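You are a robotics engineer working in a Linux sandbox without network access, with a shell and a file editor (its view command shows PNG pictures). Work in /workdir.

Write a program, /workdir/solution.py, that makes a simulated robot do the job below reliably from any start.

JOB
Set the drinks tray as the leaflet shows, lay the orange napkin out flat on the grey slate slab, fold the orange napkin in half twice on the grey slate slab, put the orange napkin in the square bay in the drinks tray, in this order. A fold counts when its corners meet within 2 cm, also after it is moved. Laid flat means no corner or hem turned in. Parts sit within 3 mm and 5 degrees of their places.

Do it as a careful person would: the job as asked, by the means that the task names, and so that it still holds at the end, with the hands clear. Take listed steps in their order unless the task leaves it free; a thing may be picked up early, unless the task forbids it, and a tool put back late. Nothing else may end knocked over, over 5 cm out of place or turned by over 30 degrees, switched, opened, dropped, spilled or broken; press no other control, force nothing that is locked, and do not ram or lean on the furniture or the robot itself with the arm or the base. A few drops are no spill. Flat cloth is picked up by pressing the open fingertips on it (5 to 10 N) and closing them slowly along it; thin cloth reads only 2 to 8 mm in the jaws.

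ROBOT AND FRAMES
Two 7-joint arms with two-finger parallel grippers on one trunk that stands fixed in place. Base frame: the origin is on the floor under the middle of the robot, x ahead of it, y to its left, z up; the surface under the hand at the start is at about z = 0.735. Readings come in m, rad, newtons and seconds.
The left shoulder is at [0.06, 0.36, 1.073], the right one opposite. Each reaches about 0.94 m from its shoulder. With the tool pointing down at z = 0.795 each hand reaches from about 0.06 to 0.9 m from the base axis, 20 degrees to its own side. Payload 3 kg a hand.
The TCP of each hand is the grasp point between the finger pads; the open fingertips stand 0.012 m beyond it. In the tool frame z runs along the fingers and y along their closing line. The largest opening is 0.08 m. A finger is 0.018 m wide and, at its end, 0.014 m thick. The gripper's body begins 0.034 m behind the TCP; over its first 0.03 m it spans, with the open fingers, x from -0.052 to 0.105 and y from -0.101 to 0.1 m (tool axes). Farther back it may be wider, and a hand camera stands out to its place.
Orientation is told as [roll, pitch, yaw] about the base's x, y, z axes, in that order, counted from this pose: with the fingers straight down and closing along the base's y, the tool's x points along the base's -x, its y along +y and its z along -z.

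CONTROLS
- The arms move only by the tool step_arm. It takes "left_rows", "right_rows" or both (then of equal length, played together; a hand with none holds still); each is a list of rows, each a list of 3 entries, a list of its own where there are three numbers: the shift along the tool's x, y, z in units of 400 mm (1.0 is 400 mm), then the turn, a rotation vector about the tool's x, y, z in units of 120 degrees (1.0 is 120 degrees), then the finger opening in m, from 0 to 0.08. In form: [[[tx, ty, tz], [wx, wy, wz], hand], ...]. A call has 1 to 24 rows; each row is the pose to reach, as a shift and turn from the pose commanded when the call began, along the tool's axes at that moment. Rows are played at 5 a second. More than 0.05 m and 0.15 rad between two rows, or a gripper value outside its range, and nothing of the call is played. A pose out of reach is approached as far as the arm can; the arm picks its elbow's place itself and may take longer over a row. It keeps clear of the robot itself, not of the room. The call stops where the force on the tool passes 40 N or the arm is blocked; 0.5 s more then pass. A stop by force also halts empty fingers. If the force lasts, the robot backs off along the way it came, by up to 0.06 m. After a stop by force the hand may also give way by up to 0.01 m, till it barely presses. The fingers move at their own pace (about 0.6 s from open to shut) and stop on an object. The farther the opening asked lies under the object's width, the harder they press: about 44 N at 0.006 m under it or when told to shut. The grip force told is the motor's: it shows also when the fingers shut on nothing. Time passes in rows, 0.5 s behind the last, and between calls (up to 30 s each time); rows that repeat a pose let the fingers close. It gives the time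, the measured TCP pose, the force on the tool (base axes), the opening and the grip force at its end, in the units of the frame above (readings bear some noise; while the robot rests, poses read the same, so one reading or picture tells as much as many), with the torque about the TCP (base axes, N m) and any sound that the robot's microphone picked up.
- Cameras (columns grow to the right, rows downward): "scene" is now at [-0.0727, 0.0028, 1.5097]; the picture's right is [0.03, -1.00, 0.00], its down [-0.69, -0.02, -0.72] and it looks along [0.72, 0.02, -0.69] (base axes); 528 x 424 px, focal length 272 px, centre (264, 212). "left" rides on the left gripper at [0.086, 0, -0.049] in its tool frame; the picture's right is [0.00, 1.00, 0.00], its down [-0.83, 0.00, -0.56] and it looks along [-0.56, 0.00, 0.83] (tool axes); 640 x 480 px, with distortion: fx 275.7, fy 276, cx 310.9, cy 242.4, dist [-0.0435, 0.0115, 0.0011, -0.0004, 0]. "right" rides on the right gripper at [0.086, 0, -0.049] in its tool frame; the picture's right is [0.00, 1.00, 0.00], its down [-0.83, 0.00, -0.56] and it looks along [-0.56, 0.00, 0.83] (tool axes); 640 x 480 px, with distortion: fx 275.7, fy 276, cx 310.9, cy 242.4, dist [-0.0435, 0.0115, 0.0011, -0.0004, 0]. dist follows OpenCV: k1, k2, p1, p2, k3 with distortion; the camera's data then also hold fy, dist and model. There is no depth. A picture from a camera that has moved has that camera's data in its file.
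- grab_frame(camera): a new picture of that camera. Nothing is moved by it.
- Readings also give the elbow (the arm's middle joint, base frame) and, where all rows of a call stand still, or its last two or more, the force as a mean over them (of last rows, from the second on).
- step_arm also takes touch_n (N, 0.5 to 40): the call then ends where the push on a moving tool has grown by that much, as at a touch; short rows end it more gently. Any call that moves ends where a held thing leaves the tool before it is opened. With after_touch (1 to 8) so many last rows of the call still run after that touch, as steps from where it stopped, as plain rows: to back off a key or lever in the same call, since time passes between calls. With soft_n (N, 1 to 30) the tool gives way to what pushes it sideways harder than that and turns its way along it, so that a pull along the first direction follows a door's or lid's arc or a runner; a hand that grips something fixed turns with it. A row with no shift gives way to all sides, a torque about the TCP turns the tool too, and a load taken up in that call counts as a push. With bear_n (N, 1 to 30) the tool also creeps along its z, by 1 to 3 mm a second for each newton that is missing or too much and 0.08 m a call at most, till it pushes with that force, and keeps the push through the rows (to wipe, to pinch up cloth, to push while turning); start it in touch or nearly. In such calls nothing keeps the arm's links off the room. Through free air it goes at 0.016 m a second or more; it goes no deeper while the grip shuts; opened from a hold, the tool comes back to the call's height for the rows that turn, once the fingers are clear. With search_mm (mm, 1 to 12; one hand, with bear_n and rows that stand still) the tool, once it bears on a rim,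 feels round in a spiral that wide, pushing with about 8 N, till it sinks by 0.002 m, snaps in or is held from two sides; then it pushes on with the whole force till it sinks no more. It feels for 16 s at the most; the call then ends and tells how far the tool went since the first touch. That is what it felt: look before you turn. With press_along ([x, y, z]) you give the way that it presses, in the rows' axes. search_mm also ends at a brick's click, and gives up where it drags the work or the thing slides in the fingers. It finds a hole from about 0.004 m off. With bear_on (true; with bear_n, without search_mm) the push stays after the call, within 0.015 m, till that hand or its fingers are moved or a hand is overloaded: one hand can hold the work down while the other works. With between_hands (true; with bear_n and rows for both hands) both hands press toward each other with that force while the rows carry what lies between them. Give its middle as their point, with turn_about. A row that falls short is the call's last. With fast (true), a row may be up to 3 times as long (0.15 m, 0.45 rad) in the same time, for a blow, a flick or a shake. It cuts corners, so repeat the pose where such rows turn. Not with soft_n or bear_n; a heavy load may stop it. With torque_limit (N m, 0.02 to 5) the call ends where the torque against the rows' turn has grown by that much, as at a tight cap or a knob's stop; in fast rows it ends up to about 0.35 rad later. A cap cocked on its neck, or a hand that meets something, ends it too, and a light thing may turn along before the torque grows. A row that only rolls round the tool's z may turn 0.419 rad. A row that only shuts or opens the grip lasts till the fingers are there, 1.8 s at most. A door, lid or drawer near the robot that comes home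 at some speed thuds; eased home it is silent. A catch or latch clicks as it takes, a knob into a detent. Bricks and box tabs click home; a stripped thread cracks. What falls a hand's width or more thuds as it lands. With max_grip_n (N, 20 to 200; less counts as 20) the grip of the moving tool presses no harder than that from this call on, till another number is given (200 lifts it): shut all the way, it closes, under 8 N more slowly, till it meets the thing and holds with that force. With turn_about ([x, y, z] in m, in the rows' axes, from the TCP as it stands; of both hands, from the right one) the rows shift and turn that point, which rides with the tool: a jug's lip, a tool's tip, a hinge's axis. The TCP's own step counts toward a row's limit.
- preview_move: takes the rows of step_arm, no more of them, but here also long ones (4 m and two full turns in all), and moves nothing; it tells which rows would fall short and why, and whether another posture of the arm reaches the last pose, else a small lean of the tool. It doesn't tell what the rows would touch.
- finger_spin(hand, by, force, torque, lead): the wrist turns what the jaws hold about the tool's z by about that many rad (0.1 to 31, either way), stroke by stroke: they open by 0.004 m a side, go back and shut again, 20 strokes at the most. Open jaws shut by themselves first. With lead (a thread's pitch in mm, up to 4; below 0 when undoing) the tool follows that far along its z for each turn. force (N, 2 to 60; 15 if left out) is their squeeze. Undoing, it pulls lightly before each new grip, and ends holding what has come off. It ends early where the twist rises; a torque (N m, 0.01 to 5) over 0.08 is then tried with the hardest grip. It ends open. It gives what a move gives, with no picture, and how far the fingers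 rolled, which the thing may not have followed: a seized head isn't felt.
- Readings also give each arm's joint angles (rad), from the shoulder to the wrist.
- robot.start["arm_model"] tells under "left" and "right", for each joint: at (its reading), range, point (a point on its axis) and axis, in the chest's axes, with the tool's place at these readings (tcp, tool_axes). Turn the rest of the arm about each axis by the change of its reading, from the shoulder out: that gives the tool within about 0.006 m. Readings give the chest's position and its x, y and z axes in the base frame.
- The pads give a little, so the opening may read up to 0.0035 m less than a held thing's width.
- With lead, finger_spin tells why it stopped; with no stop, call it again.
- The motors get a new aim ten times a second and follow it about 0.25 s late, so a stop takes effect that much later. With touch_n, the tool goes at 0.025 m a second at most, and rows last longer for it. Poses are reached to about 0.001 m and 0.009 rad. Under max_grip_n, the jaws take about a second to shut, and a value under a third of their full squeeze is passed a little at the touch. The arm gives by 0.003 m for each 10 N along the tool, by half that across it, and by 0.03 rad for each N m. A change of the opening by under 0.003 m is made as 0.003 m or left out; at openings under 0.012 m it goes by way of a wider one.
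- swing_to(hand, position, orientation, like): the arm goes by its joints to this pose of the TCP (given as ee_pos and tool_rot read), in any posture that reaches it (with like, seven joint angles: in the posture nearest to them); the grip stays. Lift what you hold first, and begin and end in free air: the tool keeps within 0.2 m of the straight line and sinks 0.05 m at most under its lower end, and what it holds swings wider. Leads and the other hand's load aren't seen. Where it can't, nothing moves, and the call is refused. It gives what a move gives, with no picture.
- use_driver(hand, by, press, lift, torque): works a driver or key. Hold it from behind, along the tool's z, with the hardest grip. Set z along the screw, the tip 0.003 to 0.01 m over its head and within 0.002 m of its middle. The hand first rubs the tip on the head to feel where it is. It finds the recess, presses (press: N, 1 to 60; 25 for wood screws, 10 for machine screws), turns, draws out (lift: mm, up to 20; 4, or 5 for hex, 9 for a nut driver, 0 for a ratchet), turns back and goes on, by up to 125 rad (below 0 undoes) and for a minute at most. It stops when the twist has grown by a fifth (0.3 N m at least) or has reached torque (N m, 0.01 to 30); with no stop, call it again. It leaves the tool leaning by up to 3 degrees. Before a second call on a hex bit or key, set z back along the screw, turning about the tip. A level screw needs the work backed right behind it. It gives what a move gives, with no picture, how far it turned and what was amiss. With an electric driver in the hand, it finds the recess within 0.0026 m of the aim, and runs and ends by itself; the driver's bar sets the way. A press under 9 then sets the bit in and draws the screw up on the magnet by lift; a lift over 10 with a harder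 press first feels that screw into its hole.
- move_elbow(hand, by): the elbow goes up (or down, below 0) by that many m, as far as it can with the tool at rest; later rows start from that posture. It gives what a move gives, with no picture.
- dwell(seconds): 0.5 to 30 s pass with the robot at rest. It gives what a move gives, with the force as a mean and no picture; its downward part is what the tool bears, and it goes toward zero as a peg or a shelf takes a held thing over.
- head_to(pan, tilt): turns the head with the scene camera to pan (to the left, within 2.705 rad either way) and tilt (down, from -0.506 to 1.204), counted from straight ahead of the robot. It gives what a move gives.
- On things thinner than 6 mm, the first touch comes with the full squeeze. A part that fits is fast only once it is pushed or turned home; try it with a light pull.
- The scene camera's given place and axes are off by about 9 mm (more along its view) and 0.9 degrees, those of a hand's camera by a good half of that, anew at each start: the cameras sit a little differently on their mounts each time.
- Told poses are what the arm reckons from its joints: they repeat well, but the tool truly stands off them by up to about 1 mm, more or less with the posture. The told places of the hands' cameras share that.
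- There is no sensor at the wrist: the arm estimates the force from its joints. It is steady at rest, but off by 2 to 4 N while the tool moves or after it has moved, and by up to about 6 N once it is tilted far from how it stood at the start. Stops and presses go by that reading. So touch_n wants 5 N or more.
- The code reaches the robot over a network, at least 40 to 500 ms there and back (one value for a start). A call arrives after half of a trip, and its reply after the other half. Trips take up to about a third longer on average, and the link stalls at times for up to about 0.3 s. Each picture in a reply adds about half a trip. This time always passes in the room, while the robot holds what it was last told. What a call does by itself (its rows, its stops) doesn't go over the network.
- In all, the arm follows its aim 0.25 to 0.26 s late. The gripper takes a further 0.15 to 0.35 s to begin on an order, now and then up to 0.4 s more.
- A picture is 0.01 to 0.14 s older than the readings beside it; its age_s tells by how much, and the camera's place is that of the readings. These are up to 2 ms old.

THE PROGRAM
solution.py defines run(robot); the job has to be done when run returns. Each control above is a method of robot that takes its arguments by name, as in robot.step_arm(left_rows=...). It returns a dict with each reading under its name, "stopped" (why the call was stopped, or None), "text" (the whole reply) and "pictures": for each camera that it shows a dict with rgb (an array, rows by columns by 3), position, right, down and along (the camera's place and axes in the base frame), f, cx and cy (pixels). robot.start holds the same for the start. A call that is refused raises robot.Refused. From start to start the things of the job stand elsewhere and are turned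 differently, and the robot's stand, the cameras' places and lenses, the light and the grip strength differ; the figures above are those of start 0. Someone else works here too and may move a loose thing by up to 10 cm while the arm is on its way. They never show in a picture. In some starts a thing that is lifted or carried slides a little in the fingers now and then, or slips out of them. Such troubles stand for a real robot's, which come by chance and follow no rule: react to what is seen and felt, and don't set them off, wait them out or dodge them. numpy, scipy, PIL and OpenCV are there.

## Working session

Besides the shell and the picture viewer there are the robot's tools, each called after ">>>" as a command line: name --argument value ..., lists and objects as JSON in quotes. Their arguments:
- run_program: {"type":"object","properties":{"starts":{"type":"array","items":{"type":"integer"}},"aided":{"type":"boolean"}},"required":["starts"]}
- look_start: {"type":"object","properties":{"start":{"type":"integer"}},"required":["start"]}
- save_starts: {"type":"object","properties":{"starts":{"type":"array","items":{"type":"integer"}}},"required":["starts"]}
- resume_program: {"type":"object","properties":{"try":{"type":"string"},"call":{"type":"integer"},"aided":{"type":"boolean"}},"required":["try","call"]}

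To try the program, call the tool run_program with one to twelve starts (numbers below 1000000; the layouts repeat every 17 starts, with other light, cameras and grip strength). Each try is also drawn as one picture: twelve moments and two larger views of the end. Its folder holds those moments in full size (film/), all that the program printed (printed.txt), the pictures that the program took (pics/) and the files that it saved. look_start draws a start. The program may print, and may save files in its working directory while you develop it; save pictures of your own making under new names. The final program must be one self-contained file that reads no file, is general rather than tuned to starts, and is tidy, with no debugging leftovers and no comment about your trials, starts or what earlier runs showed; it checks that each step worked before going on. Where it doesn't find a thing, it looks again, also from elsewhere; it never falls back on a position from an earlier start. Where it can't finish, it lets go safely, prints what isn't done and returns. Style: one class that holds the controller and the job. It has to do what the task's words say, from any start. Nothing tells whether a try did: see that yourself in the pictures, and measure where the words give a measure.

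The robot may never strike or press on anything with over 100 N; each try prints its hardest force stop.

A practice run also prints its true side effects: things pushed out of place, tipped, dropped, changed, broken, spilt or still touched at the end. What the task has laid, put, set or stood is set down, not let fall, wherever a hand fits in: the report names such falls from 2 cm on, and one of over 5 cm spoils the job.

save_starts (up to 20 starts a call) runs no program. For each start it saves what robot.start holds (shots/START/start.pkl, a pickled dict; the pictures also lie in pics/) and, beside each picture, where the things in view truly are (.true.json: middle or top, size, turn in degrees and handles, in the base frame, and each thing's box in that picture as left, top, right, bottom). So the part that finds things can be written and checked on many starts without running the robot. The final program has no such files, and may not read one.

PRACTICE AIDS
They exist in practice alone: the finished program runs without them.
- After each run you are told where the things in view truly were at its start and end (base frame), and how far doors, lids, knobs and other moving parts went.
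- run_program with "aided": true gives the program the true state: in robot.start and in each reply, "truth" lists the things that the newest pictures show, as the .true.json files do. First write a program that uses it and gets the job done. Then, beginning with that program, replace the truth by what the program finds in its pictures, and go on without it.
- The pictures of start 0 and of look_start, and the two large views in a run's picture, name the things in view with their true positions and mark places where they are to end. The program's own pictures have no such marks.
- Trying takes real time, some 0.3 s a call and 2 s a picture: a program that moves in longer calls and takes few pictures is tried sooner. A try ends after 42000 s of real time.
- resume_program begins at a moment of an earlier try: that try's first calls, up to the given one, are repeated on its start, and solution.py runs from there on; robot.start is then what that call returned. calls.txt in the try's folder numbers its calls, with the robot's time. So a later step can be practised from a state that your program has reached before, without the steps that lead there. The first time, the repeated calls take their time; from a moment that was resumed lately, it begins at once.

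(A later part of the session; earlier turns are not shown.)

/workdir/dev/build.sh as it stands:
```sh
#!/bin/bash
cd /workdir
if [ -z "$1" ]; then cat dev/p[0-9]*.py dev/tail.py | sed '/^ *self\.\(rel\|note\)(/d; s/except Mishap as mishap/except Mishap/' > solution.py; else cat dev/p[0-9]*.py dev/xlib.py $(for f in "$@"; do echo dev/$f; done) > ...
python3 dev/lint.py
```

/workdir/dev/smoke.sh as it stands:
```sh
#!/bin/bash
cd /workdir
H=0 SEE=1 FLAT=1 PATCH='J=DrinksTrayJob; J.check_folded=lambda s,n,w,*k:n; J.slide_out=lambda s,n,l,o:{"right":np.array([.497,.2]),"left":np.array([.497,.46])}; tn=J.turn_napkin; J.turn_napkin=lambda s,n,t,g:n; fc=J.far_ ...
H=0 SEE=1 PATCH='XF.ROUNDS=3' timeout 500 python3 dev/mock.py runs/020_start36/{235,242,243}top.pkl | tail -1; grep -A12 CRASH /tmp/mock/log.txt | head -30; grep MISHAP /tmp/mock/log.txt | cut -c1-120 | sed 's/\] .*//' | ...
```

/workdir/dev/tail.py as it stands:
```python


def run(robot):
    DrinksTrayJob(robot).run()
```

```bash
cd /workdir; cat dev/p4_partvision.py
```

```text
    # --------------------------------------------------------- seeing the parts

    @staticmethod
    def part(kind, foot, axis=UP, seat=None):
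        return SimpleNamespace(kind=kind, foot=np.array(foot, float), axis=np.array(axis, float), seat=seat)

    @staticmethod
    def to_room(part, local):
        """Points of a part's own frame (z along its axis) in the room."""
        return part.foot + local @ rotation(swing(UP, part.axis)).T

    def paint_part(self, view, canvas, part, value, grow=0.0):
        circle = heading(np.linspace(0, 2 * np.pi, 24, endpoint=False))
        hoops = self.to_room(part, np.array([at((r + grow) * circle, z) for r, z in PROFILES[part.kind]]))
        origin, axes = self.frame(view)
        if ((hoops - origin) @ axes[:, 2]).min() > 0.01:
            for k in range(len(hoops) - 1):
                self.paint(view, canvas, hoops[k:k + 2].reshape(-1, 3), value)

    def unhidden(self, view, subject=None):
        """The pixels where no hand and no known part stands in front of the subject (the tray if there is none)."""
        free, eye = view.free.copy(), self.frame(view)[0]
        for part in self.parts:
            if subject is None:
                self.paint_part(view, free, part, 0, 0.002)
            elif part is not subject and length((part.foot - subject.foot)[:2]) > 0.02:
                if length((part.foot - eye)[:2]) < length((subject.foot - eye)[:2]):
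                    self.paint_part(view, free, part, 0, 0.002)
        return free

    def colour_maps(self, view):
        """For each pixel, how much it looks like each of the parts' colours."""
        if not hasattr(view, "maps"):
            red, yellow, light = self.tones(view)
            view.maps = {
                "green": ramp(0.2 * yellow - red, 0.0, 0.15) * ramp(yellow, 0.08, 0.25),
                "yellow": ramp(red, -0.12, -0.02) * np.maximum(ramp(yellow - 2.3 * red, 0.05, 0.2), ramp(yellow - 1.5 * red, 0.2, 0.5)) * ramp(light, -1.3, -0.8),
                "amber": ramp(yellow - 0.6 * red, 0.3, 0.55) * ramp(red - 0.12 * yellow, 0.08, 0.2) * ramp(light, -0.9, -0.5),
                "dark": ramp(-light, 0.55, 0.95),
                "orange": np.maximum(ramp(red, 0.5, 0.62), ramp(red - yellow, 0.18, 0.3)) * ramp(light, -0.7, -0.45),
                "wine": ramp(red - 0.8 * yellow, 0.12, 0.02) * np.maximum(ramp(-light, 0.5, 0.9), 0.6 * ramp(red, 0.15, 0.08)) * ramp(red, -0.3, -0.12),
                "walnut": ramp(red - 0.8 * yellow, 0.04, 0.14) * ramp(-light, 0.35, 0.75)}
        return view.maps

    def votes(self, views, marks, places):
        """How well these marks round each place account for the colours in the views."""
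        score, pitch = np.zeros(places.shape[:2]), length(places[0, 1] - places[0, 0])
        for colour, height, inner, outer, weight in marks:
            total, count = np.zeros_like(score), np.zeros_like(score)
            for view in views:
                pixels = self.project(view, at(places, TABLE + height))
                seen = self.in_sight(view, pixels)
                total += seen * np.sqrt(self.sample(self.colour_maps(view)[colour], pixels))
                count += seen
            shared = (total / np.maximum(count, 1)) ** 2
            reach = int(outer / pitch) + 1
            radius = pitch * length(self.grid((-reach, -reach), (reach + 1, reach + 1), 1))
            band = ((radius >= inner) & (radius <= outer)).astype(float)
            known = np.minimum(count, min(len(views), 2)) / min(len(views), 2)
            score += weight * cv2.filter2D(shared * known, -1, band / band.sum(), borderType=cv2.BORDER_CONSTANT)
        return score

    def outline(self, view, part):
        """Points on the part's outline in its own frame, their pixels and their outward normals there."""
        axes = self.to_room(part, np.eye(3)) - part.foot
        eye = axes @ (self.frame(view)[0] - part.foot)
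        spacing = 2.5 * length(eye) / view.focal[0]
        points, tangents = [], []
        for profile in filter(np.any, (PROFILES[part.kind], INSIDES.get(part.kind))):
            spots, ways = [], []
            for r, z in profile:
                circle = heading(np.arange(0, 2 * np.pi, spacing / r))
                spots.append(at(r * circle, z))
                ways.append(at(across(circle), 0.0))
            for (r0, z0), (r1, z1) in zip(profile[:-1], profile[1:]):
                grazing = (r0 + (r1 - r0) / (z1 - z0) * (eye[2] - z0)) / max(length(eye[:2]), 1e-6)
                for side in (-1, 1) if abs(grazing) < 1 else ():
                    out = heading(bearing(eye) + side * np.arccos(grazing))
                    low, way = at(r0 * out, z0), at((r1 - r0) * out, z1 - z0)
                    count = int(length(np.cross(way, unit(eye))) / spacing)
                    spots.append(low + (np.arange(count)[:, None] + 0.5) / max(count, 1) * way)
                    ways.append(np.tile(unit(way), (count, 1)))
            spots, ways = np.concatenate(spots), np.concatenate(ways)
            levels = np.union1d(profile[:, 1], np.arange(profile[0, 1], profile[-1, 1], 0.001))
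            share = (levels - eye[2]) / (spots[:, 2:] - eye[2] + 1e-9)
            passing = length(eye[:2] + share[..., None] * (spots[:, None, :2] - eye[:2]))
            clear = np.max(np.interp(levels, profile[:, 1], profile[:, 0]) - passing, axis=1) < 0.0001
            points.append(spots[clear])
            tangents.append(ways[clear])
        points, tangents = np.concatenate(points), np.concatenate(tangents)
        pixels, ahead, outside = (self.project(view, self.to_room(part, p))
                                  for p in (points, points + 0.001 * tangents, points * [1.05, 1.05, 1]))
        normals = across(unit(ahead - pixels))
        return points, pixels, normals * np.sign(np.sum(normals * (outside - pixels), axis=1))[:, None]

    def shifted(self, part, freedoms, amounts):
        change = np.asarray(amounts) @ freedoms
        return self.part(part.kind, part.foot + change[:3], unit(part.axis + change[3:]))

    @staticmethod
    def middle(part):
        return part.foot + part.axis * PROFILES[part.kind][-1, 1] / 2

    @staticmethod
    def pivoting(part, centre, about):
        """The freedom to turn about a line, scaled to the way made 4 cm from it."""
        return np.append(np.cross(about, part.foot - centre), np.cross(about, part.axis)) / 0.04

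    def outline_terms(self, view, free, part, freedoms, above):
        points, pixels, normals = self.outline(view, part)
        keep = self.in_sight(view, pixels, free) & (points[:, 2] >= above)
        points, pixels, normals = points[keep], pixels[keep], normals[keep]
        nudged = [self.project(view, self.to_room(self.shifted(part, freedoms, 1e-4 * e), points)) for e in np.eye(len(freedoms))]
        return pixels, normals, np.sum((nudged - pixels) * normals, axis=-1).T / 1e-4

    def shift_onto_edges(self, views, masks, part, span, freedoms, above=0.0):
        """The best of a grid of moves by up to span along each freedom."""
        steps = np.linspace(-span, span, 21 if len(freedoms) < 3 else 13)
        trials = np.array(list(itertools.product(steps, repeat=len(freedoms))))
        merit, count = -1e-3 * length(trials), 20
        for view, free in zip(views, masks):
            pixels, normals, slopes = self.outline_terms(view, free, part, freedoms, above)
            if len(pixels):
                moves = np.round(2 * slopes @ trials.T).astype(int)
                most = np.abs(moves).max() + 4
                strength = self.edge_strength(view, pixels, normals, np.arange(-most, most + 1) / 2)
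                strength = ndimage.maximum_filter1d(strength, 1 + int(2 * np.median(length(slopes)) * (steps[1] - steps[0])), axis=1)
                merit += np.take_along_axis(strength / (strength + 12.0), moves + most, axis=1).sum(axis=0)
                count += len(pixels)
        part = self.shifted(part, freedoms, trials[merit.argmax()])
        part.quality = merit.max() / count
        return part

    def snap_to_edges(self, views, masks, part, reach, freedoms, above=0.0):
        """One least-squares step toward the edges within reach; the quality is the share of the outline on an edge."""
        normal, pull, agree = np.eye(len(freedoms)) / 0.002 ** 2, np.zeros(len(freedoms)), np.zeros(0)
        for view, free in zip(views, masks):
            pixels, normals, slopes = self.outline_terms(view, free, part, freedoms, above)
            if len(pixels):
                found, clear = self.find_edges(view, pixels, normals, reach, free=free)
                gaps = np.sum((found - pixels) * normals, axis=1)
                weights = clear / (1 + (gaps / (0.35 * reach)) ** 2)
                normal += slopes.T @ (slopes * weights[:, None])
                pull += slopes.T @ (weights * gaps)
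                agree = np.append(agree, (np.abs(gaps) < 1.3) & (clear > 0.1))
        part = self.shifted(part, freedoms, np.linalg.solve(normal, pull))
        part.quality = agree.sum() / max(len(agree), 20)
        return part

    def fit_part(self, views, part, span, freedoms=SLIDING, above=0.0):
        """The part moved by up to span along each freedom to where its outline meets the pictures' edges."""
        masks = [self.unhidden(view, part) for view in views]
        part = self.shift_onto_edges(views, masks, part, span, freedoms, above)
        for reach in (4, 2, 2, 2) if len(freedoms) > 2 and span > 0.004 else (2, 2, 2):
            part = self.snap_to_edges(views, masks, part, reach, freedoms, above)
        return part

    def colour_vote(self, views, part):
        """How much of the part's colour the pictures show where it is taken to be."""
        colour, height, radius = BLOBS[part.kind]
        ball = part.foot + height * part.axis + 0.8 * radius * unit(self.grid((-2, -2, -2), (3, 3, 3), 1).reshape(-1, 3))
        votes = np.concatenate([self.sample(self.colour_maps(view)[colour], pixels)[self.in_sight(view, pixels)]
                                for view in views for pixels in [self.project(view, ball)]])
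        return votes.sum() / max(len(votes), 1)

    def fit_tumbled(self, views, kind, centre):
        """The part that best fits the pictures with its blob near this point, whichever way it points."""
        _, height, radius = BLOBS[kind]
        masks = [self.unhidden(view, self.part(kind, centre)) for view in views]
        axes = np.concatenate([at(np.sin(tilt) * heading(np.arange(0, 6.28, step)), np.cos(tilt)) for tilt, step in np.radians(TUMBLES)])
        rough = [self.shift_onto_edges(views, masks, self.part(kind, centre - height * axis, axis), 0.006 + radius / 3, FLOATING) for axis in axes]
        fits = []
        for part in sorted(rough, key=lambda part: -part.quality)[:20]:
            for reach in (6, 4, 4, 3, 2, 2, 2):
                tilts = [self.pivoting(part, self.middle(part), about) for about in rotation(swing(UP, part.axis)).T[:2]]
                part = self.snap_to_edges(views, masks, part, reach, np.vstack([FLOATING, tilts]))
            part.vote = self.colour_vote(views, part)
            fits.append(part)
        return max(fits, key=lambda part: part.quality + 0.2 * part.vote)

    def search_area(self):
        return self.grid((0.46, self.tray[1] - 0.56), (1.08, self.tray[1] + 0.42), 0.003)

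    def detect(self, views, kind, count):
        """Up to count parts of this kind that stand on the table, away from the known ones."""
        places = self.search_area()
        score = self.votes(views, MARKS[kind], places)
        score[np.all(np.abs(self.in_tray(places)) < TRAY_HALF + 0.008, axis=-1)] = 0
        radius = PROFILES[kind][:, 0].max()
        for other in self.parts:
            if {kind, other.kind} != {"stopper", "ring"}:
                score[length(places - other.foot[:2]) < radius + PROFILES[other.kind][:, 0].max() - 0.006] = 0
        found = []
        while len(found) < count + 2 and score.max() > 0.2:
            best = np.unravel_index(score.argmax(), score.shape)
            part = self.fit_part(views, self.part(kind, at(places[best], TABLE)), 0.007)
            part.vote = score[best]
            found.append(part)
            score[length(places - places[best]) < 1.7 * radius] = 0
        found = [part for part in found if part.quality > 0.55 and part.vote > 0.45]
        return sorted(found, key=lambda part: -part.vote * part.quality)[:count]

    def blobs(self, views, kind, count):
        """The likeliest points for a part of this kind in any pose, away from the known parts."""
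        colour, _, radius = BLOBS[kind]
        places, heights = self.search_area(), radius + np.array([0.003, 0.014, 0.025])
        far = PROFILES[kind].max() / 2 + 0.018
        score = np.array([self.votes(views, [(colour, z, 0, radius, 1.0), (colour, z, far, far + 0.01, -1.0)], places) for z in heights])
        for point in self.leaflet[self.leaflet[:, 2] <= TABLE]:
            score[:, (places[..., 0] > point[0]) & (np.abs(places[..., 1] - point[1]) < 0.01)] = 0
        for other in self.parts:
            score[:, length(places - self.middle(other)[:2]) < PROFILES[other.kind][:, 0].max() + (0.012 if other.kind != "ring" else -1)] = 0
        found = []
        while len(found) < count and score.max() > 0.1:
            level, *best = np.unravel_index(score.argmax(), score.shape)
            found.append(at(places[tuple(best)], TABLE + heights[level]))
            score[:, length(places - found[-1][:2]) < far] = 0
        return found

    def find_leaflet(self, views):
        """Points on the leaflet that leans behind the tray, for the hands to keep clear of."""
        places = self.grid((self.tray[0], self.tray[1] - 0.4), (1.1, self.tray[1] + 0.4), 0.004)
        pale, count = np.zeros(places.shape[:2]), np.zeros(places.shape[:2])
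        for view in views:
            colours, seen = self.plan_view(view, at(places, TABLE))
            red, yellow, light = self.tones(view, colours)
            pale += seen & (red < 0.07) & (yellow < 0.08) & (light > -0.45)
            count += seen
        paper = (pale > 0.7 * count) & (count > 1) & np.any(np.abs(self.in_tray(places)) > TRAY_HALF + 0.005, axis=-1)
        paper = ndimage.binary_opening(paper, np.ones((2, 8)))
        columns = np.flatnonzero(paper.any(axis=0))
        if len(columns) > 20:
            foot = places[paper.argmax(axis=0)[columns], columns]
            foot = foot[np.abs(foot[:, 0] - np.percentile(foot[:, 0], 30)) < 0.025]
            y = foot[0, 1] + np.arange(-0.01, LEAFLET_WIDTH + 0.02, 0.015)
            x = np.polyval(np.polyfit(foot[:, 1], foot[:, 0], 1), y) - 0.004
            self.leaflet = np.concatenate([at(np.c_[x + 0.4 * rise, y], TABLE + rise) for rise in np.arange(0, 0.28, 0.02)])

    def find_heap(self, views):
        """Points over the crumpled napkin, for the hands to keep clear of."""
        places = self.grid((0.51, self.tray[1]), (0.95, self.tray[1] + 0.65), 0.01)
        labels, _ = ndimage.label(self.votes(views, [("orange", 0.008, 0, 0.005, 1.0)], places) > 0.4)
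        if labels.any():
            self.heap = at(places[labels == 1 + np.bincount(labels.ravel())[1:].argmax()], TABLE + 0.04)
```

```bash
cd /workdir; H=0 SEE=1 FLAT=1 PATCH='J=DrinksTrayJob' timeout 500 python3 dev/mock.py runs/020_start36/243top.pkl 2>&1| tail -2; grep -A22 CRASH /tmp/mock/log.txt | tail -8 | cut -c1-200; grep -n FLAT dev/mock.py
```

```text
cut: write error: Broken pipe
ok 4 calls 13 s
    ~~~~~~~~~~~~~~~~~^^
  File "/workdir/solution.py", line 1991, in serve_napkin
    napkin = self.spread_napkin(folded)
  File "/workdir/solution.py", line 1750, in spread_napkin
    flat = self.lies_flat(napkin, [1] if rotated else []) and (wiped or napkin.whole.all())
           ~~~~~~~~~~~~~~^^^^^^^^^^^^^^^^^^^^^^^^^^^^^^^^
TypeError: <lambda>() takes 2 positional arguments but 3 were given

43:if os.environ.get('FLAT'): DrinksTrayJob.lies_flat=lambda s,n:True
```

```bash
cd /workdir; sed -i 's/lies_flat=lambda s,n:True/lies_flat=lambda s,n,p:True/' dev/mock.py; dev/smoke.sh 2>/dev/null | head -20 | cut -c1-200
dev/build.sh; grep -n "self.note\|self.rel\|print(\|truth\|pickle\|open(" solution.py; wc solution.py; python3 -c "import ast;ast.parse(open('solution.py').read())"; awk 'length>160' solution.py | wc -l; cat dev/lint.py | head -20
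rm -rf runs/049_*/*.pkl runs/043_*/*.pkl; du -sh runs; find runs -type f | wc -l
```

```text
ok 85 calls 301 s
ok 641 calls 1724 s
     10 MISHAP the hands do not get hold of the napkin's hem ['f', 'fold', 'take_hem'
     32 MISHAP the napkin's hem does not lie along the table's edge ['slide_out'
1055:        self.note_held(hand, part)
1091:            self.note_held(view.camera, moved)
1142:            self.note_held(hand, self.part(goal.kind, at(self.carried(hand).foot, TRAY_TOP), before.axis))
1466:            self.release([hand])
1476:            self.release(spots)
1566:            self.release([hand])
1604:                self.release(["left"])
1625:        self.release(["left"])
1651:            self.release(["right"])
1694:        self.release(["right"])
1870:                self.release(insets)
1898:            self.release(HANDS)
2014:            print(f"Not done: {', '.join(STEPS[self.steps_done:])} ({trouble})")
  2021  13639 119216 solution.py
2
import ast,collections,builtins,symtable
src=open('/workdir/solution.py').read(); t=ast.parse(src); M=set(); A=set(); U=set()
for c in [n for n in t.body if isinstance(n,ast.ClassDef)]:
    names=[f.name for f in c.body if isinstance(f,ast.FunctionDef)]; M|=set(names)
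    for n,k in collections.Counter(names).items():
        if k>1: print('DUPLICATE',n)
    for f in c.body:
        if isinstance(f,ast.Assign): A|={x.id for t in f.targets for x in ast.walk(t) if isinstance(x,ast.Name)}
for n in ast.walk(t):
    if isinstance(n,ast.Attribute) and isinstance(n.value,ast.Name) and n.value.id in('self','s'): (A if isinstance(n.ctx,ast.Store) else U).add(n.attr)
if A&M: print('CLASH',A&M)
if U-A-M-{'__dict__'}: print('UNDEFINED',U-A-M)
top=symtable.symtable(src,'s','exec'); G={s.get_name() for s in top.get_symbols() if s.is_assigned() or s.is_imported() or s.is_namespace()}|set(dir(builtins))
def walk(tb):
    for s in tb.get_symbols():
        if s.is_global() and s.is_referenced() and s.get_name() not in G: print('NAME',tb.get_name(),s.get_name())
    for c in tb.get_children(): walk(c)
walk(top)
main=[c for c in t.body if getattr(c,'name','')=='DrinksTrayJob'][0]
un={f.name for f in main.body if isinstance(f,ast.FunctionDef)}-{n.attr for n in ast.walk(t) if isinstance(n,ast.Attribute)}-{'__init__'}
2.1G	runs
3292
```

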